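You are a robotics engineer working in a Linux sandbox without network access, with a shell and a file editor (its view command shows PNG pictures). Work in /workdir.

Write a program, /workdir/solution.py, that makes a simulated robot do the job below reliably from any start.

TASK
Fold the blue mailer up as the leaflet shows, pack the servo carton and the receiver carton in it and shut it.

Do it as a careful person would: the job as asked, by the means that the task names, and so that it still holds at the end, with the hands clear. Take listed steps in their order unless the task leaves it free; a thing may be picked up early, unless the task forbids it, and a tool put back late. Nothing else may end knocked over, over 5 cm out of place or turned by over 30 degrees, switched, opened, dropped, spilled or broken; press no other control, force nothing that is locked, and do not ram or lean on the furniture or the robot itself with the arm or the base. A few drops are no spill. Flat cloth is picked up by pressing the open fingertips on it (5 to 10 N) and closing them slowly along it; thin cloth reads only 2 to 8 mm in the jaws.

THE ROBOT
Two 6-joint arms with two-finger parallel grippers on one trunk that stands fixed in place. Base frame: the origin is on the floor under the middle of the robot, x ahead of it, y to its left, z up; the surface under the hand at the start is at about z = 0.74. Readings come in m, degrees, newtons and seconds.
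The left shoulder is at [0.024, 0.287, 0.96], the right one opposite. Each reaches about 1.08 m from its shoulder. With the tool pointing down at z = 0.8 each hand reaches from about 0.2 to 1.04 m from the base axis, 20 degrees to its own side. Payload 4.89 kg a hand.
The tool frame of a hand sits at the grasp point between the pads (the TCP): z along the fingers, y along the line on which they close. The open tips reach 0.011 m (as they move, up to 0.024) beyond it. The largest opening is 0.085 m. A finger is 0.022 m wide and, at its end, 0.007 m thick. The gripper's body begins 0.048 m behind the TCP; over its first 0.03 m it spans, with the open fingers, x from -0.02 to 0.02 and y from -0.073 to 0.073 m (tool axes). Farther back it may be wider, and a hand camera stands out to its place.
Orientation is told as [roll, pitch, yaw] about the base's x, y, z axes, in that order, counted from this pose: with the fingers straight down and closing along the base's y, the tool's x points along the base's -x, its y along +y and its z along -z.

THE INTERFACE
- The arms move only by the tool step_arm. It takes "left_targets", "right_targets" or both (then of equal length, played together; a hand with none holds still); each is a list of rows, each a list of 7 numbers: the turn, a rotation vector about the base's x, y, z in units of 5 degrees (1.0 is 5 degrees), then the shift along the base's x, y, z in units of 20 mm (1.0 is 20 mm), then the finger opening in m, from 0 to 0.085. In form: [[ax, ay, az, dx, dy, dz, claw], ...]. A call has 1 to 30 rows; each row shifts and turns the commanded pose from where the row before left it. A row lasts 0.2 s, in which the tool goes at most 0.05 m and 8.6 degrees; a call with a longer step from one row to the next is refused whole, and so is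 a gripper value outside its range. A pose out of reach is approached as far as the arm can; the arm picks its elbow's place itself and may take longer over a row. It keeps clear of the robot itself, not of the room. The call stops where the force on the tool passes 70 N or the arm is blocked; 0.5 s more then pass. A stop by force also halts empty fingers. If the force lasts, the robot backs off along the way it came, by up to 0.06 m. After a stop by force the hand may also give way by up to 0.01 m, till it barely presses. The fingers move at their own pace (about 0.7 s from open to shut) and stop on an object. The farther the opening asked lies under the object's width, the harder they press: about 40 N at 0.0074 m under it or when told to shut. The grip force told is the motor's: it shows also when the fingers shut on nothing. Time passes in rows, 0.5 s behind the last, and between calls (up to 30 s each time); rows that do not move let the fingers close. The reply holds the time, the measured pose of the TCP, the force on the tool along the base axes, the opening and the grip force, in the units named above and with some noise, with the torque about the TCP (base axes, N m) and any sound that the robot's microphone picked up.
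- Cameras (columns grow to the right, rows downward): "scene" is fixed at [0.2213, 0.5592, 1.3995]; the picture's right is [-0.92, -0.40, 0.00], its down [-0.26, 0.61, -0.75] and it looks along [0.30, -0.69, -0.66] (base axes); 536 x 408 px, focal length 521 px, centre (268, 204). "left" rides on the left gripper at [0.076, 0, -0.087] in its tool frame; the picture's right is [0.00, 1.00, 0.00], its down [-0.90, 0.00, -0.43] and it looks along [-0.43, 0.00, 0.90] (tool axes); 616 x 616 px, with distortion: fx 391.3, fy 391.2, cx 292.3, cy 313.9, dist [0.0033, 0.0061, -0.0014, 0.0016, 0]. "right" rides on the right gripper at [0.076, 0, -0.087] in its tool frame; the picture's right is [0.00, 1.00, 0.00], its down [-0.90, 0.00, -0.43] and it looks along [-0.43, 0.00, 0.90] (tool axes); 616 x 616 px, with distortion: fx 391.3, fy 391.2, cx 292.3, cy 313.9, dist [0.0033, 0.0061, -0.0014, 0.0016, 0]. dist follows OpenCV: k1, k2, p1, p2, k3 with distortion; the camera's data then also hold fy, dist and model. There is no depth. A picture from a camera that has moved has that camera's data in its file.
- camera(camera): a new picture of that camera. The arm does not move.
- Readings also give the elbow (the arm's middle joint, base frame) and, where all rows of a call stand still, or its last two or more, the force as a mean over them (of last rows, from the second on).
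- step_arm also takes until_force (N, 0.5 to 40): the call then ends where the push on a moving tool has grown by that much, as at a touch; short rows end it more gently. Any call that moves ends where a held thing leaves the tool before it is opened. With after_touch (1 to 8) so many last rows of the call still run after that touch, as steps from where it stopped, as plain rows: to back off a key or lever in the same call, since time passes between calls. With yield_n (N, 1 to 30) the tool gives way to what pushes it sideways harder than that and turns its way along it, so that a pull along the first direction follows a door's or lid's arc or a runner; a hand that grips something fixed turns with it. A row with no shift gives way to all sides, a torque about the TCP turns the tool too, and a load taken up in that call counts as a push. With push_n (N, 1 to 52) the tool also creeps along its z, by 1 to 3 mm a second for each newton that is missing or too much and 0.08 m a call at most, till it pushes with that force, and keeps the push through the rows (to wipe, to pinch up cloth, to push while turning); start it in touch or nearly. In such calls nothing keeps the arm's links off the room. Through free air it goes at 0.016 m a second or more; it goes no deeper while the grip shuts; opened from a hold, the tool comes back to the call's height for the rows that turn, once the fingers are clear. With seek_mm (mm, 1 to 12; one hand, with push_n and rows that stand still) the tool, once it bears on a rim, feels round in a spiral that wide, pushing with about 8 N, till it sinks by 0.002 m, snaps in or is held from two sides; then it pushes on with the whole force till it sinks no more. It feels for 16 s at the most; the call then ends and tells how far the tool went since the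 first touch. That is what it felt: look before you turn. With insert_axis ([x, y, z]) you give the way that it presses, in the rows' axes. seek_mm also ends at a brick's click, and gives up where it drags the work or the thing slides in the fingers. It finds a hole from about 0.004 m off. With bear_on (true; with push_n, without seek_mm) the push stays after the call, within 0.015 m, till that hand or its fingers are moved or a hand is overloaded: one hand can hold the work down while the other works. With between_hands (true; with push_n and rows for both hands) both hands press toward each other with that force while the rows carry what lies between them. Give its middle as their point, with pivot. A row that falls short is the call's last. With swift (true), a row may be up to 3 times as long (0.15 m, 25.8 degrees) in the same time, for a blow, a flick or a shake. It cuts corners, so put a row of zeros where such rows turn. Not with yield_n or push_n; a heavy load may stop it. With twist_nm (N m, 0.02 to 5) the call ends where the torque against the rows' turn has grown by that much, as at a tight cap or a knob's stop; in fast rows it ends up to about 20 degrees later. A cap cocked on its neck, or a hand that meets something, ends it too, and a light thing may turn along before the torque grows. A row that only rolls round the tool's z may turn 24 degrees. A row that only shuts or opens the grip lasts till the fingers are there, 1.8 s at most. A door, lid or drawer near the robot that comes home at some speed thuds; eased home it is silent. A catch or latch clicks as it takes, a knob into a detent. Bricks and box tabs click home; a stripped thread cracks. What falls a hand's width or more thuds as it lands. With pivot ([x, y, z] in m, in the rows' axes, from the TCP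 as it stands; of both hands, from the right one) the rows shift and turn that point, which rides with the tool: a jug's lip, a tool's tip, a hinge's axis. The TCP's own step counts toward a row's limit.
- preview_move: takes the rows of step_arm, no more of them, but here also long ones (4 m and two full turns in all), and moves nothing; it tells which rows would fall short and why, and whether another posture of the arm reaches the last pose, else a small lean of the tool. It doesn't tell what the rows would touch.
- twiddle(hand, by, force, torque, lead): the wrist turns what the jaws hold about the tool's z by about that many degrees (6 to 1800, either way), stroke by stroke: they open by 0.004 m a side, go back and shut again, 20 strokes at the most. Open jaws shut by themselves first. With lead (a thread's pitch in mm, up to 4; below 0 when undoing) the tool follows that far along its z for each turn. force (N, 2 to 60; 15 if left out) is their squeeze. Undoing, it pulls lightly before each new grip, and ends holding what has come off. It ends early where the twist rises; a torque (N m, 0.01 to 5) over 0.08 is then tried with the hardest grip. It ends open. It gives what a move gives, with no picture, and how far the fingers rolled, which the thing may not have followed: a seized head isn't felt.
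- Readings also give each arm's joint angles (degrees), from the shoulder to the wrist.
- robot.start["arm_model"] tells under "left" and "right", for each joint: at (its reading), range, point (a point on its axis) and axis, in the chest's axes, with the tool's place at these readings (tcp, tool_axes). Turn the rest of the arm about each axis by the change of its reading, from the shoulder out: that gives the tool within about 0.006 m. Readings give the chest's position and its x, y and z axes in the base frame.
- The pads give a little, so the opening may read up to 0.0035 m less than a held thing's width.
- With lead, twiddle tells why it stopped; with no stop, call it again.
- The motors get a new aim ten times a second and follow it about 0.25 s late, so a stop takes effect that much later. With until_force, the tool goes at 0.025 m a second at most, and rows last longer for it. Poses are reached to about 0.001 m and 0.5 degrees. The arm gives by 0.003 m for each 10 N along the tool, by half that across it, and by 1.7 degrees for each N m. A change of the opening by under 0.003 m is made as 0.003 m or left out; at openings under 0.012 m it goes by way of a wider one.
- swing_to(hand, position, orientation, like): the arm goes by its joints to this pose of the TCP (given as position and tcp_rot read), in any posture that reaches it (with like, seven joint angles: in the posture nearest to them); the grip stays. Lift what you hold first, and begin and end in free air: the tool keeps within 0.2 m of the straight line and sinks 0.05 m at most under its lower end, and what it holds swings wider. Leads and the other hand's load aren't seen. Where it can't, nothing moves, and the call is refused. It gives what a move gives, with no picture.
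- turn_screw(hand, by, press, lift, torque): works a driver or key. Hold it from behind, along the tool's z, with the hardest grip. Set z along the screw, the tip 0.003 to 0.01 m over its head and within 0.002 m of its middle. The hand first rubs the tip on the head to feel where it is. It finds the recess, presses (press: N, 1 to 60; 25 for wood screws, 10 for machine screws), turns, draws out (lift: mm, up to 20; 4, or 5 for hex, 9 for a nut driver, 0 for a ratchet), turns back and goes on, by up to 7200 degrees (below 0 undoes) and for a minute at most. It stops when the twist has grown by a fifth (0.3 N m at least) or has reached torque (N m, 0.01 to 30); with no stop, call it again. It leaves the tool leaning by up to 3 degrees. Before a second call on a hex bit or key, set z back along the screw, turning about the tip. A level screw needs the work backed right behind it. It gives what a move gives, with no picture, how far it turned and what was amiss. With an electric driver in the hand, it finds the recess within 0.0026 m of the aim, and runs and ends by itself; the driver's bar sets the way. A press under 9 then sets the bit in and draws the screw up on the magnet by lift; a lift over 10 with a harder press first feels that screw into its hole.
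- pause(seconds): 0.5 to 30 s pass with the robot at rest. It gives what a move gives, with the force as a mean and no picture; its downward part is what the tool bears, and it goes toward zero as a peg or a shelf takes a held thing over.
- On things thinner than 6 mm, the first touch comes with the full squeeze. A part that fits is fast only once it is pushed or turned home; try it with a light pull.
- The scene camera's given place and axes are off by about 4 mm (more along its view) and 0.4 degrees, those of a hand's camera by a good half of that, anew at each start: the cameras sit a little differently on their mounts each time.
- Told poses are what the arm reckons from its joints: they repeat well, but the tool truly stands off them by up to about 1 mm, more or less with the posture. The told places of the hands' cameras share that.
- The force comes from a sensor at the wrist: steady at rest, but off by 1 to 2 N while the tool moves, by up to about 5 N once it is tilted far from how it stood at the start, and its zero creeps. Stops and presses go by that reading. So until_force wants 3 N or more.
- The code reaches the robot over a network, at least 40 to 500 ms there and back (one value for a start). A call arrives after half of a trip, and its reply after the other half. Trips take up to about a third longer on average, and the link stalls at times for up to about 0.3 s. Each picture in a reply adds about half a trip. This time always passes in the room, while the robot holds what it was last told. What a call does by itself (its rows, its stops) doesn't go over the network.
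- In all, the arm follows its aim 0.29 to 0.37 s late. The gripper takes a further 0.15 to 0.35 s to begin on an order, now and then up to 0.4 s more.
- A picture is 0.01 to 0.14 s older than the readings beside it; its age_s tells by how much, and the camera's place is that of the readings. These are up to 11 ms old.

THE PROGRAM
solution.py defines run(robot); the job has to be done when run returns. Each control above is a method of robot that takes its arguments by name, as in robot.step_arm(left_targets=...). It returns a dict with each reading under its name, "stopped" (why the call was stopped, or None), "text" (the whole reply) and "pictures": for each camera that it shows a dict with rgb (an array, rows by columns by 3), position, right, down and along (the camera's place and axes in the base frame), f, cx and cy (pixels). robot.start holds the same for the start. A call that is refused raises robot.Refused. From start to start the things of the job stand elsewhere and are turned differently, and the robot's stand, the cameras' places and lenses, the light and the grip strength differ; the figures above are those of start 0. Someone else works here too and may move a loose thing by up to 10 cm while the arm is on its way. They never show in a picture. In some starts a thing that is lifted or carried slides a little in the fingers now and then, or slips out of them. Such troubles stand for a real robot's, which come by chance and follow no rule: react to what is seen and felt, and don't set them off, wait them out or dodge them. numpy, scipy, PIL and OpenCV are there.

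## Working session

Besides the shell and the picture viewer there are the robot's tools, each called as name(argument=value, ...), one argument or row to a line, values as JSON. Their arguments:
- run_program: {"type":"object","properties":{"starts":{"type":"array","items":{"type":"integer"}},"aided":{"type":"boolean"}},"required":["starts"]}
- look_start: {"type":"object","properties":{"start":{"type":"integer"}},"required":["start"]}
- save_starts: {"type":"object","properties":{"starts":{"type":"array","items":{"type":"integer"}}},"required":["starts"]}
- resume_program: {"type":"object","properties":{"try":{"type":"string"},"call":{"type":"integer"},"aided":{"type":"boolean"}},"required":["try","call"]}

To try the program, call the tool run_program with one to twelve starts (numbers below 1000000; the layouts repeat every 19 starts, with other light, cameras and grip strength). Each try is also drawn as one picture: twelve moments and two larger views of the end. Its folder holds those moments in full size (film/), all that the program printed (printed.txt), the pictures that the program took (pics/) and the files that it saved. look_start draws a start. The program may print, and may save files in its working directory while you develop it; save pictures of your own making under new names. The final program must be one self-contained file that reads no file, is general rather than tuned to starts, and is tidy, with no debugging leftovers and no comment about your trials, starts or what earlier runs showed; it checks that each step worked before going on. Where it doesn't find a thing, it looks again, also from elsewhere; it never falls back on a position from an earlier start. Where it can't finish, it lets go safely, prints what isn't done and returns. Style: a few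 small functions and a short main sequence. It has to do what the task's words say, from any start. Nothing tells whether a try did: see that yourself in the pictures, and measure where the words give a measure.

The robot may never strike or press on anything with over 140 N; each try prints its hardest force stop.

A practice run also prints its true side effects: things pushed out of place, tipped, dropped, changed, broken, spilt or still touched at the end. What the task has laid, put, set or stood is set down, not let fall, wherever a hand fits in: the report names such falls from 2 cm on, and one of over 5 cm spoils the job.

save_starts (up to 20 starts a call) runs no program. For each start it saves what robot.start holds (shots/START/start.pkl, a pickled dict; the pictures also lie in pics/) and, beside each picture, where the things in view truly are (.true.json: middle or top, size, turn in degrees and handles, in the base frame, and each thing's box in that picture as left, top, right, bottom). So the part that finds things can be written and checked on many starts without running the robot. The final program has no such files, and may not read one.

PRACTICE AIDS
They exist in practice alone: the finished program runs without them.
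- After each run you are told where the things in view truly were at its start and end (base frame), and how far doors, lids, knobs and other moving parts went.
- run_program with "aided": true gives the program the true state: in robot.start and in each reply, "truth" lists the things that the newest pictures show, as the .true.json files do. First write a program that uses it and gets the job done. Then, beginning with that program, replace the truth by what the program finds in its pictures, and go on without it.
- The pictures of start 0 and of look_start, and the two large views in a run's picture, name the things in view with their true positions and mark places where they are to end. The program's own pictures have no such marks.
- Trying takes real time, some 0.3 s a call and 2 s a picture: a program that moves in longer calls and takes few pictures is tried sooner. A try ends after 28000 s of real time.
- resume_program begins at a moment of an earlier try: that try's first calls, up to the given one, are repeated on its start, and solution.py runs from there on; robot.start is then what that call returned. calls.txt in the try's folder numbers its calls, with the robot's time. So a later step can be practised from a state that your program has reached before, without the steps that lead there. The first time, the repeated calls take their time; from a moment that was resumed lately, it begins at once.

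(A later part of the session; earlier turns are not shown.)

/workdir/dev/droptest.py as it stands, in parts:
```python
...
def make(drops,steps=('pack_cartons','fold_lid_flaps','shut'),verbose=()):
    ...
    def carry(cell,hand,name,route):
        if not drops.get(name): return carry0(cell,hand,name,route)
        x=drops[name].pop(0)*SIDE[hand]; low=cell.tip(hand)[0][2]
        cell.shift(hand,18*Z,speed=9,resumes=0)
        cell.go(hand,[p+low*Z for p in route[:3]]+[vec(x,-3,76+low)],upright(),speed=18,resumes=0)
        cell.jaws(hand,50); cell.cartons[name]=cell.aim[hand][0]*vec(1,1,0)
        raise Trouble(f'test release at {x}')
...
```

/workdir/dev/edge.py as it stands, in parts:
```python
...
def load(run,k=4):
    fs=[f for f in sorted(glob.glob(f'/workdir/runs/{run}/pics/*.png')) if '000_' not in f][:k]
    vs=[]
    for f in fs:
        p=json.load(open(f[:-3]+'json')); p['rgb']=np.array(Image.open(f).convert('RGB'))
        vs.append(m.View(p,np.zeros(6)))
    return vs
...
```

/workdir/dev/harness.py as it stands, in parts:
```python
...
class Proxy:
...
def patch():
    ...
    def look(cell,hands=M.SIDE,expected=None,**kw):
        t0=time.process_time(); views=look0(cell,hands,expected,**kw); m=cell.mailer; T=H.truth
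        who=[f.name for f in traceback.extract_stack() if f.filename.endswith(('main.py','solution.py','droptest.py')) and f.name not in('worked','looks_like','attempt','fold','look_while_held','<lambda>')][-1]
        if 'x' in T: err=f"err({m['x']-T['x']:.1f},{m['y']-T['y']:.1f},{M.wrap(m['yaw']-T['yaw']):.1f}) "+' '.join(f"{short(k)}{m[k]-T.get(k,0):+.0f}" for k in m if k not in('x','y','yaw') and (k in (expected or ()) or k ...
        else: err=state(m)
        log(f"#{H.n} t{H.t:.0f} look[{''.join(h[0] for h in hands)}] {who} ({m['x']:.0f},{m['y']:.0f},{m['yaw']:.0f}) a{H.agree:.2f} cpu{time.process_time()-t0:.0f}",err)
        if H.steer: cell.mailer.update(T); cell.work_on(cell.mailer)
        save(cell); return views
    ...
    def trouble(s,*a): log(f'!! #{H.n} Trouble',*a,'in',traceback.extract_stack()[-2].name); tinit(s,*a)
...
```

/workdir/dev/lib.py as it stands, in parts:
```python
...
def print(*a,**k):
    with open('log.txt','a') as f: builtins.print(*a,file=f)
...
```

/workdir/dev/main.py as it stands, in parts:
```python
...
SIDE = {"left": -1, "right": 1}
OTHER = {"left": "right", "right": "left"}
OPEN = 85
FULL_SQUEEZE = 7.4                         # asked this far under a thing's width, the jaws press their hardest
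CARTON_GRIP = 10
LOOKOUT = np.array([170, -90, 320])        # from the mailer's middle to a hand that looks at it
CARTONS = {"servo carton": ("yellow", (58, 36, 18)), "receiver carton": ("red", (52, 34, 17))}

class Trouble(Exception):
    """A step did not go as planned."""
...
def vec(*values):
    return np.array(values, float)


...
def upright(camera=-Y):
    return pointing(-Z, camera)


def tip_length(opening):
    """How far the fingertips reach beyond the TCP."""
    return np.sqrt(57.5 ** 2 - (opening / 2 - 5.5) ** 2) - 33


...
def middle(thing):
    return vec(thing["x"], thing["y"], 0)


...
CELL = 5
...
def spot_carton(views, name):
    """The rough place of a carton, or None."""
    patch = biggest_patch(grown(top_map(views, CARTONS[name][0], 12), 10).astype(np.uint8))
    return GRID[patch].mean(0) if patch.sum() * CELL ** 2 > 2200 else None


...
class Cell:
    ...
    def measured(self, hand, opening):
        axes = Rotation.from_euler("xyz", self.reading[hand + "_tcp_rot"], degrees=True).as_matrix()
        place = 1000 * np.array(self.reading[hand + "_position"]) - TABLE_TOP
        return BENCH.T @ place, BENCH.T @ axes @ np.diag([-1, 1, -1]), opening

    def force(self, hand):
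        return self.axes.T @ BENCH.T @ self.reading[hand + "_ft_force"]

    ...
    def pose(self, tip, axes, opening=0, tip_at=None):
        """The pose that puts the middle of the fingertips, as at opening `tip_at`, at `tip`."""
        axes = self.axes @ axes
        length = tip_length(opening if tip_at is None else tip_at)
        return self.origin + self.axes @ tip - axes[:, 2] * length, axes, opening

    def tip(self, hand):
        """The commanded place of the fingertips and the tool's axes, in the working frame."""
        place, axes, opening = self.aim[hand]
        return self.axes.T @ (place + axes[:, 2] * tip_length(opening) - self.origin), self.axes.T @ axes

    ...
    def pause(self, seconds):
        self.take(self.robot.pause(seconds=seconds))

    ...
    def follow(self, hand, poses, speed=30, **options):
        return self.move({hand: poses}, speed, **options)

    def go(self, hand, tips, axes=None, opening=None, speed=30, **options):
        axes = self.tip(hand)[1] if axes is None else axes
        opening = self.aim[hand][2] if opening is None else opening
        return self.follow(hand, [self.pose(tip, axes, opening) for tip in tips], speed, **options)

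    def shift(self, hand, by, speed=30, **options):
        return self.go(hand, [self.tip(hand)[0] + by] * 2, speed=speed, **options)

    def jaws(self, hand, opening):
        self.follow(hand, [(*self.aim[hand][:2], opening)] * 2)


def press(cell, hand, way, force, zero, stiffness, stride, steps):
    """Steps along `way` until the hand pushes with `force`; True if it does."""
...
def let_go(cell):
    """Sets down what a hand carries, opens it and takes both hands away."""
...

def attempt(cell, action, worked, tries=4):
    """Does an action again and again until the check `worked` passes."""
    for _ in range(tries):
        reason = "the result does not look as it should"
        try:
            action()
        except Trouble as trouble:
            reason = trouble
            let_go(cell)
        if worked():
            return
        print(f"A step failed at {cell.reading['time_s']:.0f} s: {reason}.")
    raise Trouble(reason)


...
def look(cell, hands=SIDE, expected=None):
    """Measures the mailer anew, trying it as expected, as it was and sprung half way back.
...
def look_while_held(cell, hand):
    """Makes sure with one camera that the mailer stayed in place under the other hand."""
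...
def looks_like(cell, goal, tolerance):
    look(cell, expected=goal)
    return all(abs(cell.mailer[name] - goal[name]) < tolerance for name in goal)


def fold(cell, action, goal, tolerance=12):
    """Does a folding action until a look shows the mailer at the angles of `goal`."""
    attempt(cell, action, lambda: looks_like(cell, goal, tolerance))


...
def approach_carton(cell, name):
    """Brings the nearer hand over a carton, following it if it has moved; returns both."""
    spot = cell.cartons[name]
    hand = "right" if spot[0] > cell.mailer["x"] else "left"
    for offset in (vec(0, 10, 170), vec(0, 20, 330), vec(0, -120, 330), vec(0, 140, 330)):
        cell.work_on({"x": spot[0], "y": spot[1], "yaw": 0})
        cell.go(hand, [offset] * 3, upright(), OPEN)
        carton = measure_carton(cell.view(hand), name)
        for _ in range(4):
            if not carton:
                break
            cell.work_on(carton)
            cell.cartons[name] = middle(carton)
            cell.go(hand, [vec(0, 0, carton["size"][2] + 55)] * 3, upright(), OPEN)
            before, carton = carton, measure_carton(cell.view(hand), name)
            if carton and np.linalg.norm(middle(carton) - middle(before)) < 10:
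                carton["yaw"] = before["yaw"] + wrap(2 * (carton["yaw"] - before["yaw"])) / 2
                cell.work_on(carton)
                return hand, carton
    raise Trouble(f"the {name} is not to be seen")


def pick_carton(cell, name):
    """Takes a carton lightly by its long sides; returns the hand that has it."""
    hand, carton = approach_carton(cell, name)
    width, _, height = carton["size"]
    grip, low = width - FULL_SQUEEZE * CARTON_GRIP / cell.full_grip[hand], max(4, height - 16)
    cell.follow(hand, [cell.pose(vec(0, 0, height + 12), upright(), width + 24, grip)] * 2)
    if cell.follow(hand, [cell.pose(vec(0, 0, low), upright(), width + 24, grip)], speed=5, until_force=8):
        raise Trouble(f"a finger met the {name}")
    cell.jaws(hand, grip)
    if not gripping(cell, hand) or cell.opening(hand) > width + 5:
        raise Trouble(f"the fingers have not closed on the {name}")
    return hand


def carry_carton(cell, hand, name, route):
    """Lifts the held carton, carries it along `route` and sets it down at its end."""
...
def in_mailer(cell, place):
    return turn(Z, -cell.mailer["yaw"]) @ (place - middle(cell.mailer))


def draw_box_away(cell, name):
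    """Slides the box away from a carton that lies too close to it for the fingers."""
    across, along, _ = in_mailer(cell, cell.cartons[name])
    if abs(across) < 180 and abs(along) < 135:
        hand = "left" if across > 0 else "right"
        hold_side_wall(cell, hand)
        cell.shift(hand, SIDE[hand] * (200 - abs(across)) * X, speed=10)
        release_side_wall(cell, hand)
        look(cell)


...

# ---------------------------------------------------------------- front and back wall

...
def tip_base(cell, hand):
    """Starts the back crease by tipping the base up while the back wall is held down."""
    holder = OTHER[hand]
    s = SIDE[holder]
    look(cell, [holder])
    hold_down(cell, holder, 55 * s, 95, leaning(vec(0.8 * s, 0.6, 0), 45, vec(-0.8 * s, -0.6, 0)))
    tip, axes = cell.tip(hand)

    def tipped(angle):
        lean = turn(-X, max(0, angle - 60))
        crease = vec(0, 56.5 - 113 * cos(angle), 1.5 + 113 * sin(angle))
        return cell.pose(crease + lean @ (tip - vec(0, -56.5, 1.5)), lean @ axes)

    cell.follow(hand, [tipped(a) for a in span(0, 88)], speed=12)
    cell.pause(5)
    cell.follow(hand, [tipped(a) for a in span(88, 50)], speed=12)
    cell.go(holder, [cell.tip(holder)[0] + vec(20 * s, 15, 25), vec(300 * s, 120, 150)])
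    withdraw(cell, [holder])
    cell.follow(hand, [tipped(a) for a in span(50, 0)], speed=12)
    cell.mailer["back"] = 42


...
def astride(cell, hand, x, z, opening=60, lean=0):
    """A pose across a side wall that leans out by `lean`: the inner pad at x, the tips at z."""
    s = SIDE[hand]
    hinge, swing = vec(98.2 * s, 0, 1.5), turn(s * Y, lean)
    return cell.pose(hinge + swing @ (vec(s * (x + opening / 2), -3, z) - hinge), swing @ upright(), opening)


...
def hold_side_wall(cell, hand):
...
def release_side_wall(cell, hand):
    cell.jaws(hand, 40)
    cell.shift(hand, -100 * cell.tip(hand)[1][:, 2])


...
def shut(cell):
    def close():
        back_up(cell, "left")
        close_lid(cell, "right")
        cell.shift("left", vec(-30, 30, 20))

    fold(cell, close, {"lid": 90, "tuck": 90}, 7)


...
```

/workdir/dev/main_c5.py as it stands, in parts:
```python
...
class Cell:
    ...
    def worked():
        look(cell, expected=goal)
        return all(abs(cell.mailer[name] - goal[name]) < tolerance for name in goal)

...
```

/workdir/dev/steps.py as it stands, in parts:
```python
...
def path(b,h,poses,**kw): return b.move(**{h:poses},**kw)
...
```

```bash
cd /workdir/runs; grep -h " pause l(" */log.txt | grep "lid=" | grep -o "r([-0-9.,]*) F([-0-9.,]*).*lid=[0-9]*" | sed 's/ o8.*lid=/ lid=/' | tail -12
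cd /workdir/dev; python - <<'E'
s=open('main.py').read()
def rep(a,b):
    global s
    assert s.count(a)==1,a
    s=s.replace(a,b)
rep('''def attempt(cell, action, worked, tries=4):
    """Does an action again and again until the check `worked` passes."""
    for _ in range(tries):
        reason = "the result does not look as it should"
        try:
            action()
        except Trouble as trouble:
            reason = trouble
            let_go(cell)
        if worked():
            return
        print(f"A step failed at {cell.reading['time_s']:.0f} s: {reason}.")
    raise Trouble(reason)
''','''def attempt(cell, action, worked, tries=4, strict=False):
    """Repeats an action until the check `worked` passes and, if `strict`, it ran without trouble."""
    for _ in range(tries):
        reason = None
        try:
            action()
        except Trouble as trouble:
            reason = trouble
            let_go(cell)
        if worked() and not (strict and reason):
            return
        reason = reason or "the result does not look as it should"
        print(f"A step failed at {cell.reading['time_s']:.0f} s: {reason}.")
    raise Trouble(reason)
''')
rep('''    cell.follow(hand, [cell.pose(vec(0, 0, height + 12), upright(), width + 24, grip)] * 2)
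    if cell.follow(hand, [cell.pose(vec(0, 0, low), upright(), width + 24, grip)], speed=5, until_force=8):
        raise Trouble(f"a finger met the {name}")
''','''    cell.jaws(hand, width + 16)
    if cell.follow(hand, [cell.pose(low * Z, upright(), width + 16, grip)], speed=5, until_force=8):
        raise Trouble(f"a finger met something beside the {name}")
''')
a=s.index('def draw_box_away('); b=s.index('# ---------------------------------------------------------------- front and back wall')
s=s[:a]+'''def in_box(cell, name):
    return np.all(np.abs(in_mailer(cell, cell.cartons[name])) < (92, 55, 1))


def draw_from_wall(cell, name):
    """Slides a carton by its top away from a side wall that leaves no room for a finger."""
    across, along, _ = in_mailer(cell, cell.cartons[name])
    hand = "right" if across > 0 else "left"
    s = SIDE[hand]
    if in_box(cell, name) and abs(across) > SLOT + 7:
        spot, end = vec(s * min(abs(across), 66), along, 0), s * SLOT
    elif not in_box(cell, name) and abs(across) < 180 and abs(along) < 135:
        spot, end = vec(s * max(abs(across), 122), along, 0), s * 200
    else:
        return
    hold_side_wall(cell, OTHER[hand])
    cell.go(hand, [spot + 140 * Z, spot + 75 * Z, spot + 75 * Z], upright(s * X), 0)
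    zero = cell.force(hand)
    if not cell.go(hand, [spot + 10 * Z], speed=2.5, until_force=4):
        raise Trouble(f"the {name} is not under the fingers")
    press(cell, hand, -Z, 5, zero, 3.3, 2, steps=3)
    cell.shift(hand, (end - across) * X, speed=8)
    cell.cartons[name] = cell.aim[hand][0] * vec(1, 1, 0)
    release_side_wall(cell, OTHER[hand])
    look(cell)


def pack(cell, name, x):
    """Lays a carton in the box at `x`; one that has slipped in is taken up and set down anew."""
    def carry():
        draw_from_wall(cell, name)
        hand = pick_carton(cell, name)
        look_while_held(cell, OTHER[hand])
        s = SIDE[hand]
        over_wall = ((230 * s, 18), (170 * s, 18), (160 * s, 76), (x, 76), (x, 3))
        route = ((x, 18), (x, 0)) if in_box(cell, name) else over_wall
        carry_carton(cell, hand, name, [vec(across, -3, height) for across, height in route])

    def packed():
        spot = spot_carton(look(cell), name)
        if spot is not None:
            cell.cartons[name] = spot
        return spot is not None and in_box(cell, name)

    attempt(cell, carry, packed, tries=8, strict=True)


def pack_cartons(cell):
    """The second carton gets the place on its own side, so that it never passes over the first."""
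    first, second = CARTONS
    x = np.copysign(SLOT, in_mailer(cell, cell.cartons[second])[0])
    pack(cell, first, -x)
    pack(cell, second, x)


'''+s[b:]
rep('''CARTON_GRIP = 10
''','''CARTON_GRIP = 10
SLOT = 29                                  # from the box's middle to a packed carton's
''')
rep('''    cell.pause(5)
    cell.shift(hand, 40 * Z, speed=5)
''','''    cell.pause(5)
    height = cell.measured(hand, OPEN)[0][2] - tip_length(OPEN)
    cell.shift(hand, 40 * Z, speed=5)
    if height > 65:
        raise Trouble("the lid does not go right down")
''')
rep('''    fold(cell, close, {"lid": 90, "tuck": 90}, 7)
''','''    attempt(cell, close, lambda: looks_like(cell, {"lid": 90, "tuck": 90}, 7), strict=True)
''')
open('main.py','w').write(s)
d=open('droptest.py').read()
d=d.replace("if not drops.get(name):","if not drops.get(name) or len(route)<3:")
open('droptest.py','w').write(d)
E
cat > ../solution.py <<'E'
import sys; sys.path.insert(0,'/workdir/dev')
import droptest
run=droptest.make({'servo carton':[110,86],'receiver carton':[71]},steps=('pack_cartons',),verbose=('draw_from_wall','pick_carton'))
E
```

```text
r(34.1,67.0,140.6) F(-2.7,-1.7,-9.3) o3.2 g25 front=30 lid=2
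r(50.5,52.8,176.0) F(4.6,-1.3,5.3) o2.9 g25 Lbe=90 Li=88 Lt=93 Ls=90 front=90 lid=
r(96.0,-14.7,40.9) F(4.1,2.0,7.1) o9.6 g30 Lw=158 Lbe=90 Li=88 Lt=92 Ls=90 Rfe=90 Rs=90 lid=
r(47.7,38.1,119.9) F(3.1,-1.1,2.5) o0.0 g20 Lw=93 Lbe=90 Li=89 Lt=92 Ls=90 lid=
r(-0.9,-34.3,63.2) F(1.0,0.4,4.8) lid=91
r(35.4,67.7,142.6) F(-0.6,-1.9,-7.6) o3.2 g21 lid=2
r(49.3,53.8,176.2) F(0.5,-1.7,1.8) o3.2 g21 Rt=93 tuck=90 lid=
r(94.8,-14.1,41.1) F(-0.2,1.2,6.5) o9.6 g26 Ri=87 Rt=93 tuck=52 Lw=159 Rs=90 Rfe=90 lid=
r(47.7,38.2,120.6) F(1.7,-1.3,0.3) o0.0 g21 Ri=88 Rt=92 tuck=52 Lw=93 lid=
r(-0.5,-33.3,65.6) F(0.9,0.7,5.3) lid=88
r(-0.0,-32.3,61.2) F(1.1,4.0,13.2) lid=91
r(-0.8,-32.2,69.4) F(0.2,6.1,13.8) lid=80
```

resume_program(
  try="065_start76008",
  call=305,
  aided=true,
)

```text
start 76008: the program ran to its end; ended at 1059 s after 215 calls; force stops 0; side effects: spares servo was dropped, not set down; servo carton was let fall 6 cm into its place; picture: runs/073_start76008/film.png
truly, at the start (base frame, m): blue mailer middle [0.493, -0.086, 0.741], turned -86.0 degrees; servo carton middle [0.538, 0.316, 0.749], turned -128.0 degrees; blue mailer inside top [0.497, -0.086, 0.743], turned -86.0 degrees; receiver carton middle [0.676, -0.319, 0.748], turned 12.0 degrees; blue mailer left lid wing middle [0.66, 0.036, 0.741], turned to 0.0 degrees (shut 90.0, open 0.0); blue mailer left back ear middle [0.571, 0.04, 0.741], turned to 0.0 degrees (shut 90.0, open 0.0); blue mailer left inner wall middle [0.479, 0.113, 0.741], turned to 0.0 degrees (shut 90.0, open 0.0); blue mailer left wall top middle [0.482, 0.079, 0.741], turned to 0.0 degrees (shut 90.0, open 0.0); blue mailer left outer wall middle [0.484, 0.044, 0.741], turned to -0.0 degrees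 (shut 90.0, open 0.0); blue mailer right inner wall middle [0.507, -0.284, 0.741], turned to 0.0 degrees (shut 90.0, open 0.0); blue mailer right wall top middle [0.505, -0.25, 0.741], turned to 0.0 degrees (shut 90.0, open 0.0); blue mailer right back ear middle [0.588, -0.199, 0.741], turned to 0.0 degrees (shut 90.0, open 0.0); blue mailer right lid wing middle [0.675, -0.184, 0.741], turned to 0.0 degrees (shut 90.0, open 0.0); blue mailer tuck flap middle [0.75, -0.068, 0.741], turned to -0.0 degrees (shut 90.0, open 0.0); blue mailer lid middle [0.667, -0.074, 0.741], turned to -0.0 degrees (shut 90.0, open 0.0); blue mailer right outer wall middle [0.502, -0.216, 0.741], turned to -0.0 degrees (shut 90.0, open 0.0)
truly, at the end (base frame, m): blue mailer middle [0.554, 0.015, 0.741], turned -88.0 degrees; servo carton middle [0.549, 0.051, 0.752], turned -176.0 degrees; blue mailer inside top [0.558, 0.016, 0.743], turned -88.0 degrees; receiver carton middle [0.699, -0.41, 0.748], turned 0.0 degrees; blue mailer left lid wing middle [0.608, 0.128, 0.86], turned to 0.7 degrees (shut 90.0, open 0.0); blue mailer right lid wing middle [0.617, -0.092, 0.86], turned to 0.0 degrees (shut 90.0, open 0.0); blue mailer right wall top middle [0.558, -0.08, 0.805], turned to 87.9 degrees (shut 90.0, open 0.0); blue mailer left wall top middle [0.55, 0.11, 0.804], turned to 92.6 degrees (shut 90.0, open 0.0); blue mailer right outer wall middle [0.558, -0.083, 0.773], turned to 89.6 degrees (shut 90.0, open 0.0); blue mailer left outer wall middle [0.549, 0.114, 0.773], turned to 89.6 degrees (shut 90.0, open 0.0); blue mailer right inner wall middle [0.557, -0.076, 0.774], turned to 91.4 degrees (shut 90.0, open 0.0); blue mailer left inner wall middle [0.55, 0.107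, 0.773], turned to 86.8 degrees (shut 90.0, open 0.0); blue mailer tuck flap middle [0.615, 0.018, 0.942], turned to 0.5 degrees (shut 90.0, open 0.0); blue mailer lid middle [0.613, 0.018, 0.859], turned to -1.4 degrees (shut 90.0, open 0.0); blue mailer front wall middle [0.497, 0.013, 0.773], turned to 89.7 degrees (shut 90.0, open 0.0); blue mailer back wall middle [0.61, 0.018, 0.773], turned to 89.5 degrees (shut 90.0, open 0.0)
truly, parts that move: blue mailer left lid wing turns from 90 (shut) to 0 (open) degrees: 0 at the start, 0 to 0.8 on the way, 0.7 at the end; blue mailer left back ear turns from 90 (shut) to 0 (open) degrees: 0 at the start, 0 to 0 on the way, 0 at the end; blue mailer left inner wall turns from 90 (shut) to 0 (open) degrees: 0 at the start, 0 to 86.8 on the way, 86.8 at the end; blue mailer left wall top turns from 90 (shut) to 0 (open) degrees: 0 at the start, 0 to 92.9 on the way, 92.6 at the end; blue mailer left outer wall turns from 90 (shut) to 0 (open) degrees: -0 at the start, -0 to 89.6 on the way, 89.6 at the end; blue mailer right inner wall turns from 90 (shut) to 0 (open) degrees: 0 at the start, 0 to 91.5 on the way, 91.4 at the end; blue mailer right wall top turns from 90 (shut) to 0 (open) degrees: 0 at the start, 0 to 93.5 on the way, 87.9 at the end; blue mailer right back ear turns from 90 (shut) to 0 (open) degrees: 0 at the start, 0 to 89.5 on the way, 89.5 at the end
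A step failed at 723 s: test release at -110.
A step failed at 794 s: test release at -86.
A step failed at 850 s: a finger met something beside the servo carton.
A step failed at 907 s: a finger met something beside the servo carton.
A step failed at 964 s: a finger met something beside the servo carton.
A step failed at 1020 s: a finger met something beside the servo carton.
A step failed at 1039 s: a finger met something beside the servo carton.
A step failed at 1059 s: a finger met something beside the servo carton.
```

```bash
cd /workdir; cp dev/main.py solution.py; cut -c1-150 runs/073_start76008/log.txt | grep -v "hold_side_wall\|approach_carton\|mailer_views\|release_side\| carry (" | sed 's/ [RL][tsi]=.*//; s/front[-+].*//'
```

```text
{'left': np.float64(16.7), 'right': np.float64(18.5)}
#7 t689 look[lr] setup (-8,551,3) a0.99 cpu0 err(-2.3,0.3,-0.0) 
== #7 t689 real4 done 
#9 servo carton (36, 58, 18) a0.97 cpu0 err(-1.4,1.5,1) true(-441.0,534.0,9.0,0.0,0.0)
#11 servo carton (36, 58, 18) a0.97 cpu0 err(-1.2,1.0,0) true(-441.0,534.0,9.0,0.0,0.0)
 #12 pick_carton l(0.4,0.8,63.0) F(-0.8,0.5,0.0) o52.0 g0
 #13 pick_carton l(-0.2,0.1,6.7) F(-0.5,-0.2,0.0) o52.0 g0
 #14 pick_carton l(-0.2,0.1,4.3) F(-0.4,-0.1,0.2) o35.6 g14
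!! #21 Trouble test release at -110 in carry
#27 t723 look[lr] packed (-7,552,3) a0.99 cpu0 err(-2.1,0.9,-0.0) 
 #35 draw_from_wall l(-143.2,-9.1,75.5) F(-0.7,-0.5,-0.1) o0.0 g18 [r F(-0.0,-0.4,7.3)] 
 #36 draw_from_wall l(-143.2,-9.6,17.8) F(-0.2,0.2,0.2) o0.0 g13
 #37 press l(-143.2,-9.6,17.7) F(-0.8,0.0,2.5) o0.0 g13
 #38 press l(-143.2,-9.6,17.7) F(-1.0,-0.6,5.0) o0.0 g13
 #39 draw_from_wall l(-199.8,-8.8,15.0) F(-0.4,0.0,-0.5) o0.0 g19
#46 t761 look[lr] draw_from_wall (-9,551,3) a0.99 cpu0 err(-2.2,0.7,0.0) 
#48 servo carton (36, 58, 18) a0.96 cpu0 err(-0.8,0.7,1) true(-164.0,536.0,9.0,3.0,180.0)
#50 servo carton (36, 58, 18) a0.96 cpu0 err(-0.9,0.6,0) true(-164.0,536.0,9.0,3.0,180.0)
 #51 pick_carton l(0.1,0.3,63.8) F(-0.6,-0.7,0.0) o52.4 g0
 #52 pick_carton l(0.5,0.9,7.1) F(-0.5,-0.1,0.1) o52.4 g0
 #53 pick_carton l(0.5,0.9,4.5) F(-0.3,0.0,0.2) o35.6 g13
!! #60 Trouble test release at -86 in carry
#66 t794 look[lr] packed (-8,552,3) a0.98 cpu0 err(-1.8,0.5,0.0) 
 #74 draw_from_wall l(-52.3,-6.8,75.0) F(-0.1,-0.2,0.3) o0.0 g18 [r F(-0.9,-0.9,7.0)]
 #75 draw_from_wall l(-52.8,-7.1,20.8) F(-0.1,0.0,0.8) o0.0 g16
 #76 press l(-52.8,-7.0,20.7) F(0.1,-0.2,2.4) o0.0 g13
 #77 press l(-52.8,-7.0,20.6) F(-0.4,-0.9,5.3) o0.0 g13
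 #78 draw_from_wall l(-29.5,-6.8,20.6) F(-3.5,-0.9,5.9) o0.0 g13
#85 t831 look[lr] draw_from_wall (-10,552,3) a0.98 cpu0 err(-1.6,0.7,0.2) 
#87 servo carton (36, 58, 18) a0.96 cpu0 err(-1.5,0.7,0) true(-58.0,545.0,12.0,4.0,0.0)
#89 servo carton (36, 58, 18) a0.98 cpu0 err(-1.6,1.3,0) true(-58.0,545.0,12.0,4.0,0.0)
 #90 pick_carton l(0.2,-0.2,63.4) F(0.0,0.5,0.3) o52.0 g0
 #91 pick_carton l(-0.2,0.0,26.5) F(-0.2,0.3,0.7) o52.0 g0
!! #91 Trouble a finger met something beside the servo carton in pick_carton
#97 t850 look[lr] packed (-12,552,3) a0.97 cpu0 err(-1.6,0.2,-0.0) 
 #105 draw_from_wall l(-50.7,-5.5,75.0) F(0.1,0.2,-0.4) o0.0 g18 [r F(-1.0,1.8,3.6)]
 #106 draw_from_wall l(-50.9,-5.6,20.7) F(0.4,-0.7,1.1) o0.0 g15
 #107 press l(-50.9,-5.5,20.6) F(-0.1,-0.2,3.3) o0.0 g13 [r F(-1.0,-2.3,1.7)]
 #108 press l(-50.9,-5.5,20.6) F(0.3,-0.0,2.3) o0.0 g12
 #109 press l(-50.9,-5.5,20.5) F(-0.4,-0.9,5.6) o0.0 g13
 #110 draw_from_wall l(-30.1,-5.3,20.6) F(-4.5,0.4,6.0) o0.0 g13
#117 t888 look[lr] draw_from_wall (-14,552,3) a0.98 cpu0 err(-2.0,0.5,0.1) 
#119 servo carton (36, 58, 18) a0.96 cpu0 err(-1.5,0.7,-0) true(-57.0,546.0,12.0,4.0,0.0)
#121 servo carton (36, 58, 18) a0.98 cpu0 err(-1.5,1.1,0) true(-57.0,546.0,12.0,4.0,0.0)
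 #122 pick_carton l(0.2,-0.5,63.5) F(-0.4,0.5,-0.1) o52.0 g0
 #123 pick_carton l(0.6,-0.0,24.7) F(0.0,0.3,1.3) o52.0 g0
!! #123 Trouble a finger met something beside the servo carton in pick_carton
#129 t907 look[lr] packed (-13,553,3) a0.98 cpu0 err(-1.6,0.6,-0.0) 
 #137 draw_from_wall l(-45.0,-6.0,75.5) F(-0.4,0.4,-0.6) o0.0 g18 [r F(-0.6,1.0,5.0)]
 #138 draw_from_wall l(-44.9,-6.3,20.9) F(0.1,-0.0,0.3) o0.0 g18
 #139 press l(-45.0,-5.8,20.8) F(-0.2,0.2,2.1) o0.0 g19
 #140 press l(-44.9,-5.8,20.7) F(-0.2,-0.7,3.9) o0.0 g13 [r F(-1.4,1.6,0.7)]
 #141 draw_from_wall l(-29.2,-5.5,20.5) F(-3.2,0.2,5.1) o0.0 g14
#148 t944 look[lr] draw_from_wall (-15,553,3) a0.97 cpu0 err(-2.0,0.7,-0.0) 
#150 servo carton (36, 58, 18) a0.96 cpu0 err(-0.7,1.0,-0) true(-53.0,548.0,12.0,4.0,0.0)
#152 servo carton (36, 58, 18) a0.98 cpu0 err(-0.7,1.6,-0) true(-53.0,548.0,12.0,4.0,0.0)
 #153 pick_carton l(-0.3,-0.6,63.2) F(0.6,-0.0,-0.1) o52.4 g0
 #154 pick_carton l(-0.3,0.2,22.0) F(0.2,1.1,1.0) o52.4 g0
!! #154 Trouble a finger met something beside the servo carton in pick_carton
#160 t964 look[lr] packed (-15,553,3) a0.98 cpu0 err(-2.0,0.6,-0.0) 
 #168 draw_from_wall l(-39.5,-3.7,75.7) F(-0.5,-0.2,0.0) o0.0 g18 [r F(-1.3,0.7,7.4)]
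 #169 draw_from_wall l(-39.5,-3.9,20.7) F(0.2,-0.0,1.1) o0.0 g13
 #170 press l(-39.5,-4.0,20.7) F(0.3,-0.2,2.0) o0.0 g13
 #171 press l(-39.4,-4.0,20.6) F(-0.7,-1.3,5.5) o0.0 g13 [r F(-1.3,-0.3,1.7)]
 #172 draw_from_wall l(-29.8,-3.5,20.6) F(-3.0,0.0,5.4) o0.0 g13 [r F(1.4,-0.9,2.4)]
#179 t1001 look[lr] draw_from_wall (-17,554,2) a0.97 cpu0 err(-1.9,0.2,0.0) 
#181 servo carton (36, 58, 18) a0.97 cpu0 err(-1.1,1.6,-0) true(-51.0,549.0,12.0,4.0,0.0)
#183 servo carton (36, 58, 18) a0.98 cpu0 err(-1.1,2.2,0) true(-51.0,549.0,12.0,4.0,0.0)
 #184 pick_carton l(0.4,-0.1,63.9) F(-0.1,0.5,-0.2) o52.0 g0
 #185 pick_carton l(0.4,0.1,19.6) F(0.3,0.5,0.2) o52.0 g0
!! #185 Trouble a finger met something beside the servo carton in pick_carton
#191 t1020 look[lr] packed (-17,554,2) a0.97 cpu1 err(-2.1,0.0,0.0) 
#193 servo carton (36, 58, 18) a0.97 cpu0 err(-0.9,1.8,0) true(-51.0,549.0,12.0,4.0,0.0)
#195 servo carton (36, 58, 18) a0.98 cpu0 err(-1.0,2.5,0) true(-51.0,549.0,12.0,4.0,0.0)
 #196 pick_carton l(-0.5,-1.0,63.3) F(-0.2,0.4,0.6) o52.0 g0
 #197 pick_carton l(-0.2,0.2,19.8) F(0.1,-0.6,1.0) o52.4 g1
!! #197 Trouble a finger met something beside the servo carton in pick_carton
#203 t1039 look[lr] packed (-17,554,2) a0.98 cpu0 err(-1.7,0.2,0.1) 
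#205 servo carton (36, 58, 18) a0.96 cpu0 err(-0.9,1.8,0) true(-51.0,549.0,12.0,4.0,0.0)
#207 servo carton (36, 58, 18) a0.98 cpu0 err(-0.9,2.2,0) true(-51.0,549.0,12.0,4.0,0.0)
 #208 pick_carton l(-0.2,0.3,63.9) F(0.1,0.2,0.1) o52.0 g0
 #209 pick_carton l(0.1,0.1,19.7) F(0.3,0.4,0.5) o52.0 g0
!! #209 Trouble a finger met something beside the servo carton in pick_carton
#215 t1059 look[lr] packed (-17,554,2) a0.98 cpu0 err(-1.9,0.1,0.0) 
!! #215 Trouble a finger met something beside the servo carton in attempt
EXC Trouble(Trouble('a finger met something beside the servo carton')) [('pack_cartons', 779), ('pack', 772), ('attempt', 501)]
```

```bash
cd /workdir/dev; python - <<'E'
s=open('main.py').read()
def rep(a,b,n=1):
    global s
    assert s.count(a)==n,a
    s=s.replace(a,b)
rep('width + 16','width + 12',2)
a=s.index('def draw_from_wall('); b=s.index('def pack(cell')
s=s[:a]+'''def push_from_wall(cell, hand):
    """Reaches down a side wall's inside and pushes what lies there toward the middle."""
    cell.follow(hand, [astride(cell, hand, x, z) for x, z in ((82, 130), (82, 45), (90, 45), (90, 45))])
    cell.follow(hand, [astride(cell, hand, 90, 9)], speed=3, until_force=6)
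    cell.shift(hand, vec(-33 * SIDE[hand], 0, -2), speed=8)


def draw_box(cell, hand, distance):
    hold_side_wall(cell, hand)
    cell.shift(hand, SIDE[hand] * distance * X, speed=10)
    release_side_wall(cell, hand)


def part_from_wall(cell, name):
    """Makes room for the fingers where a carton has fallen close to a side wall."""
    across, along, _ = in_mailer(cell, cell.cartons[name])
    hand = "right" if across > 0 else "left"
    if in_box(cell, name) and abs(across) > SLOT + 3:
        push_from_wall(cell, hand)
        look(cell)
    elif not in_box(cell, name) and abs(across) < 180 and abs(along) < 135:
        draw_box(cell, OTHER[hand], 200 - abs(across))
        look(cell)


'''+s[b:]
rep('        draw_from_wall(cell, name)\n','        part_from_wall(cell, name)\n')
rep('''    attempt(cell, carry, packed, tries=8, strict=True)
''','''    try:
        attempt(cell, carry, packed, tries=8, strict=True)
    except Trouble:
        if not packed():
            raise
''')
open('main.py','w').write(s)
E
cat > ../solution.py <<'E'
import sys; sys.path.insert(0,'/workdir/dev')
import droptest
run=droptest.make({'servo carton':[86],'receiver carton':[62]},steps=('pack_cartons',),verbose=('push_from_wall','pick_carton'))
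E
```

```text
(no output)
```

resume_program(
  try="065_start76008",
  call=305,
  aided=true,
)

```text
start 76008: the program ran to its end; ended at 932 s after 159 calls; force stops 0; side effects: spares servo was dropped, not set down; spares receiver was dropped, not set down; servo carton was let fall 7 cm into its place; receiver carton was let fall 7 cm into its place; picture: runs/074_start76008/film.png
truly, at the start (base frame, m): blue mailer middle [0.493, -0.086, 0.741], turned -86.0 degrees; servo carton middle [0.538, 0.316, 0.749], turned -128.0 degrees; blue mailer inside top [0.497, -0.086, 0.743], turned -86.0 degrees; receiver carton middle [0.676, -0.319, 0.748], turned 12.0 degrees; blue mailer left lid wing middle [0.66, 0.036, 0.741], turned to 0.0 degrees (shut 90.0, open 0.0); blue mailer left back ear middle [0.571, 0.04, 0.741], turned to 0.0 degrees (shut 90.0, open 0.0); blue mailer left inner wall middle [0.479, 0.113, 0.741], turned to 0.0 degrees (shut 90.0, open 0.0); blue mailer left wall top middle [0.482, 0.079, 0.741], turned to 0.0 degrees (shut 90.0, open 0.0); blue mailer left outer wall middle [0.484, 0.044, 0.741], turned to -0.0 degrees (shut 90.0, open 0.0); blue mailer right inner wall middle [0.507, -0.284, 0.741], turned to 0.0 degrees (shut 90.0, open 0.0); blue mailer right wall top middle [0.505, -0.25, 0.741], turned to 0.0 degrees (shut 90.0, open 0.0); blue mailer right back ear middle [0.588, -0.199, 0.741], turned to 0.0 degrees (shut 90.0, open 0.0); blue mailer right lid wing middle [0.675, -0.184, 0.741], turned to 0.0 degrees (shut 90.0, open 0.0); blue mailer tuck flap middle [0.75, -0.068, 0.741], turned to -0.0 degrees (shut 90.0, open 0.0); blue mailer lid middle [0.667, -0.074, 0.741], turned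 to -0.0 degrees (shut 90.0, open 0.0); blue mailer right outer wall middle [0.502, -0.216, 0.741], turned to -0.0 degrees (shut 90.0, open 0.0)
truly, at the end (base frame, m): blue mailer middle [0.806, 0.07, 0.741], turned -93.0 degrees; servo carton middle [0.812, 0.094, 0.752], turned 176.0 degrees; receiver carton middle [0.776, -0.075, 0.748], turned -10.0 degrees; blue mailer tuck flap middle [0.777, 0.071, 0.902], turned to 50.1 degrees (shut 90.0, open 0.0); blue mailer lid middle [0.833, 0.068, 0.851], turned to 31.3 degrees (shut 90.0, open 0.0); blue mailer left lid wing middle [0.839, 0.178, 0.852], turned to -1.2 degrees (shut 90.0, open 0.0); blue mailer right lid wing middle [0.828, -0.042, 0.852], turned to -1.2 degrees (shut 90.0, open 0.0); blue mailer left wall top middle [0.811, 0.165, 0.804], turned to 93.4 degrees (shut 90.0, open 0.0); leaflet middle [0.949, -0.158, 0.873], turned -93.0 degrees; blue mailer right wall top middle [0.801, -0.026, 0.804], turned to 94.8 degrees (shut 90.0, open 0.0); blue mailer left inner wall middle [0.811, 0.161, 0.773], turned to 85.9 degrees (shut 90.0, open 0.0); blue mailer left outer wall middle [0.812, 0.168, 0.773], turned to 89.6 degrees (shut 90.0, open 0.0); blue mailer front wall middle [0.75, 0.072, 0.773], turned to 90.3 degrees (shut 90.0, open 0.0); blue mailer back wall middle [0.863, 0.067, 0.773], turned to 90.5 degrees (shut 90.0, open 0.0); blue mailer right outer wall middle [0.801, -0.029, 0.773], turned to 89.6 degrees (shut 90.0, open 0.0); blue mailer right inner wall middle [0.802, -0.022, 0.773], turned to 85.2 degrees (shut 90.0, open 0.0)
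truly, parts that move: blue mailer left lid wing turns from 90 (shut) to 0 (open) degrees: 0 at the start, -11.7 to 0.8 on the way, -1.2 at the end; blue mailer left back ear turns from 90 (shut) to 0 (open) degrees: 0 at the start, 0 to 0 on the way, 0 at the end; blue mailer left inner wall turns from 90 (shut) to 0 (open) degrees: 0 at the start, 0 to 87 on the way, 85.9 at the end; blue mailer left wall top turns from 90 (shut) to 0 (open) degrees: 0 at the start, 0 to 94.3 on the way, 93.4 at the end; blue mailer left outer wall turns from 90 (shut) to 0 (open) degrees: -0 at the start, -0 to 89.6 on the way, 89.6 at the end; blue mailer right inner wall turns from 90 (shut) to 0 (open) degrees: 0 at the start, 0 to 86.3 on the way, 85.2 at the end; blue mailer right wall top turns from 90 (shut) to 0 (open) degrees: 0 at the start, 0 to 94.8 on the way, 94.8 at the end; blue mailer right back ear turns from 90 (shut) to 0 (open) degrees: 0 at the start, 0 to 0 on the way, 0 at the end
A step failed at 724 s: test release at -86.
/workdir/dev/main.py:271: RuntimeWarning: overflow encountered in multiply
  return cv2.distanceTransform(np.uint8(mask == 0), cv2.DIST_L2, 5) * CELL <= by
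A step failed at 777 s: the servo carton is not to be seen.
A step failed at 801 s: a pose is out of reach.
A step failed at 816 s: a pose is out of reach.
A step failed at 831 s: a pose is out of reach.
A step failed at 845 s: a pose is out of reach.
A step failed at 859 s: a pose is out of reach.
A step failed at 872 s: a pose is out of reach.
```

```bash
cd /workdir; cp dev/main.py solution.py; cut -c1-150 runs/074_start76008/log.txt | grep -v "hold_side_wall\|approach_carton\|mailer_views\|release_side\| carry (\|(36, 58\|(34, 52" | sed 's/ [RL][tsi]=.*//; s/front[-+].*//' | head -50
```

```text
{'left': np.float64(16.7), 'right': np.float64(18.5)}
#7 t689 look[lr] setup (-7,551,3) a0.99 cpu0 err(-2.2,0.6,-0.1) 
== #7 t689 real4 done 
 #12 pick_carton l(0.2,0.2,62.3) F(-0.4,0.8,-0.2) o48.0 g0
 #13 pick_carton l(0.1,0.1,5.8) F(-0.7,0.2,0.0) o48.0 g0
 #14 pick_carton l(0.0,0.1,4.0) F(-0.6,0.1,-0.1) o35.6 g12
!! #21 Trouble test release at -86 in carry
#27 t724 look[lr] packed (-7,551,3) a0.99 cpu0 err(-2.1,0.8,0.0) 
 #28 push_from_wall l(-119.2,-2.1,45.5) F(0.2,0.5,-0.2) o60.4 g0
 #29 push_from_wall l(-119.2,-2.3,10.1) F(0.3,0.4,0.5) o60.4 g0
 #30 push_from_wall l(-86.2,-2.8,7.4) F(-0.8,0.3,0.1) o60.4 g0
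#35 t739 look[lr] part_from_wall (-11,551,3) a0.98 cpu0 err(-1.8,0.7,-0.1) 
 ~#38 left aim off (-0.3,-0.5,1.7) 0.9
#39 servo carton not measured (-20.0, 592.0, 19.0, 3.0, 171)
 ~#40 left aim off (-0.3,-0.0,-0.9) 0.8
#43 servo carton not measured (-21.0, 686.0, 12.0, 8.0, 180)
#45 servo carton not measured (-21.0, 686.0, 12.0, 8.0, 180)
#47 servo carton not measured (-21.0, 686.0, 12.0, 8.0, 180)
#59 t777 look[lr] packed (4,683,9) a0.94 cpu5 err(-1.2,1.3,-0.8) 
#61 servo carton not measured (-21.0, 686.0, 12.0, 8.0, 180)
#63 servo carton not measured (-21.0, 686.0, 12.0, 8.0, 180)
#67 servo carton not measured (-21.0, 777.0, 12.0, 0.0, 180)
!! #68 Trouble a pose is out of reach in move
#74 t801 look[lr] packed (6,794,-19) a0.94 cpu0 err(-1.6,4.2,-18.3) 
#76 servo carton not measured (-17.0, 795.0, 12.0, -2.0, 180)
!! #77 Trouble a pose is out of reach in move
#83 t816 look[lr] packed (10,793,-16) a0.93 cpu0 err(2.4,3.1,-15.5) 
#85 servo carton not measured (-17.0, 795.0, 12.0, -2.0, 180)
!! #86 Trouble a pose is out of reach in move
#92 t831 look[lr] packed (10,793,-17) a0.93 cpu0 err(2.0,3.1,-15.8) 
#94 servo carton not measured (-17.0, 795.0, 12.0, -2.0, 180)
!! #95 Trouble a pose is out of reach in move
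#101 t845 look[lr] packed (11,793,-17) a0.93 cpu1 err(2.8,3.3,-15.9) 
#103 servo carton not measured (-17.0, 795.0, 12.0, -2.0, 180)
!! #104 Trouble a pose is out of reach in move
#110 t859 look[lr] packed (9,792,-17) a0.92 cpu0 err(1.5,2.2,-16.6) 
#112 servo carton not measured (-17.0, 795.0, 12.0, -2.0, 180)
!! #113 Trouble a pose is out of reach in move
#119 t872 look[lr] packed (10,793,-17) a0.93 cpu0 err(2.7,3.7,-15.7) 
!! #119 Trouble a pose is out of reach in attempt
#124 t878 look[lr] packed (10,793,-16) a0.93 cpu0 err(2.7,3.5,-15.4) 
 #129 pick_carton r(-0.2,-0.2,61.7) F(0.4,1.0,0.7) o46.0 g0
 #130 pick_carton r(-0.2,0.2,5.8) F(-0.1,-0.3,0.9) o46.0 g0
 #131 pick_carton r(-0.2,0.3,4.2) F(-0.0,-0.3,1.4) o33.6 g13
!! #138 Trouble test release at 62 in carry
!! #149 Trouble the mailer is not to be seen in look
!! #159 Trouble the mailer is not to be seen in look
EXC Trouble('the mailer is not to be seen') [('pack_cartons', 786), ('pack', 777), ('packed', 769), ('look', 66), ('look', 542)]
```

```bash
cd /workdir; grep -A3 "^#35" runs/074_start76008/log.txt | cut -c1-160; cd dev; python - <<'E'
import pickle,cv2,numpy as np
V=pickle.load(open('/workdir/runs/074_start76008/views.pkl','rb'))
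ims=[]
for v in V:
    if 24<=v['n']<=41:
        im=cv2.imdecode(v['pic']['rgb'],1)[...,::-1].copy(); im=cv2.resize(im,(400,400),interpolation=cv2.INTER_AREA)
        cv2.putText(im,str(v['n']),(3,18),0,0.7,(0,0,255),2); ims.append(im); print(v['n'],v['cartons'].get('servo carton'))
ims=ims[:6]
cv2.imwrite('m1.png',np.vstack([np.hstack(ims[:3]),np.hstack(ims[3:6])]))
E
```

```text
#35 t739 look[lr] part_from_wall (-11,551,3) a0.98 cpu0 err(-1.8,0.7,-0.1) front-2 back+0 | front=89 back=89
 #36 approach_carton l(0.3,10.6,170.5) F(-0.1,0.4,-0.1) o85.2 g0 Rt=93 Lt=93 Rs=90 Ls=90 Ri=86 Li=86 front=89 back=89
#37 servo carton (36, 58, 18) a0.95 cpu0 err(-0.7,1.5,0) true(-32.0,546.0,12.0,2.0,180.0)
 #38 approach_carton l(-0.3,-0.3,74.8) F(-1.1,-1.6,4.5) o85.2 g0 Rt=93 Lt=93 Ls=90 Ri=86 Li=86 tuck=97 lid=9 front=91 back=88 Lfe=90 Rfe=90
25 (-58.0, 545.0, 12.0, 2.0, 180)
26 (-58.0, 545.0, 12.0, 2.0, 180)
33 (-32.0, 546.0, 12.0, 2.0, 180)
34 (-32.0, 546.0, 12.0, 2.0, 180)
37 (-32.0, 546.0, 12.0, 2.0, 180)
39 (-20.0, 592.0, 19.0, 3.0, 171)
41 (-23.0, 591.0, 12.0, 2.0, 180)
```

View /workdir/dev/m1.png

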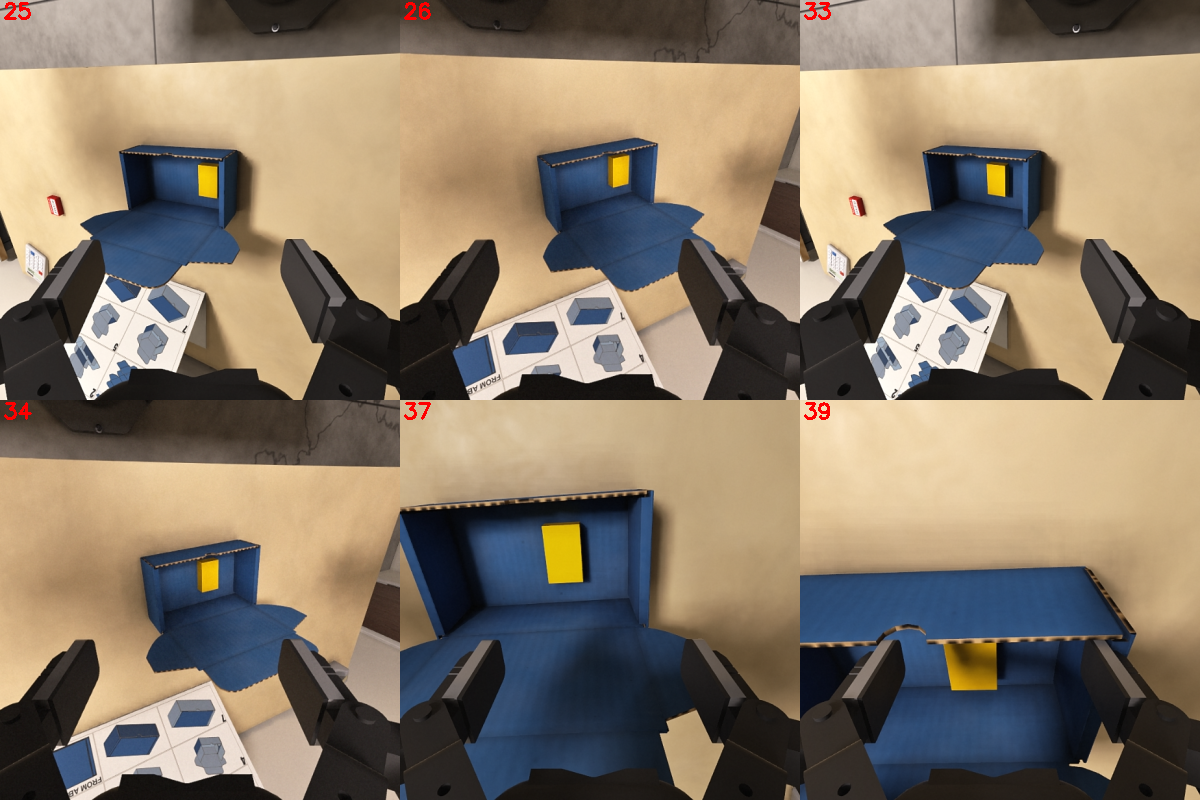

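```bash
cd /workdir/dev; python - <<'E'
s=open('main.py').read()
def rep(a,b,n=1):
    global s
    assert s.count(a)==n,a
    s=s.replace(a,b)
rep('(vec(0, 10, 170), vec(0, 20, 330), vec(0, -120, 330), vec(0, 140, 330))','(vec(0, -20, 170), vec(0, -20, 330), vec(0, -120, 330), vec(0, 140, 330))')
rep('''            cell.go(hand, [vec(0, 0, carton["size"][2] + 55)] * 3, upright(), OPEN)
''','''            above, close = vec(0, -15, cell.tip(hand)[0][2]), (carton["size"][2] + 55) * Z
            cell.go(hand, [above, close, close, close], upright(), OPEN)
''')
rep('cv2.DIST_L2, 5) * CELL <= by','cv2.DIST_L2, 5) <= by / CELL')
open('main.py','w').write(s)
E
cat > ../solution.py <<'E'
import sys; sys.path.insert(0,'/workdir/dev')
import droptest
run=droptest.make({'servo carton':[86],'receiver carton':[62]},steps=('pack_cartons',),verbose=('push_from_wall','pick_carton'))
E
```

```text
(no output)
```

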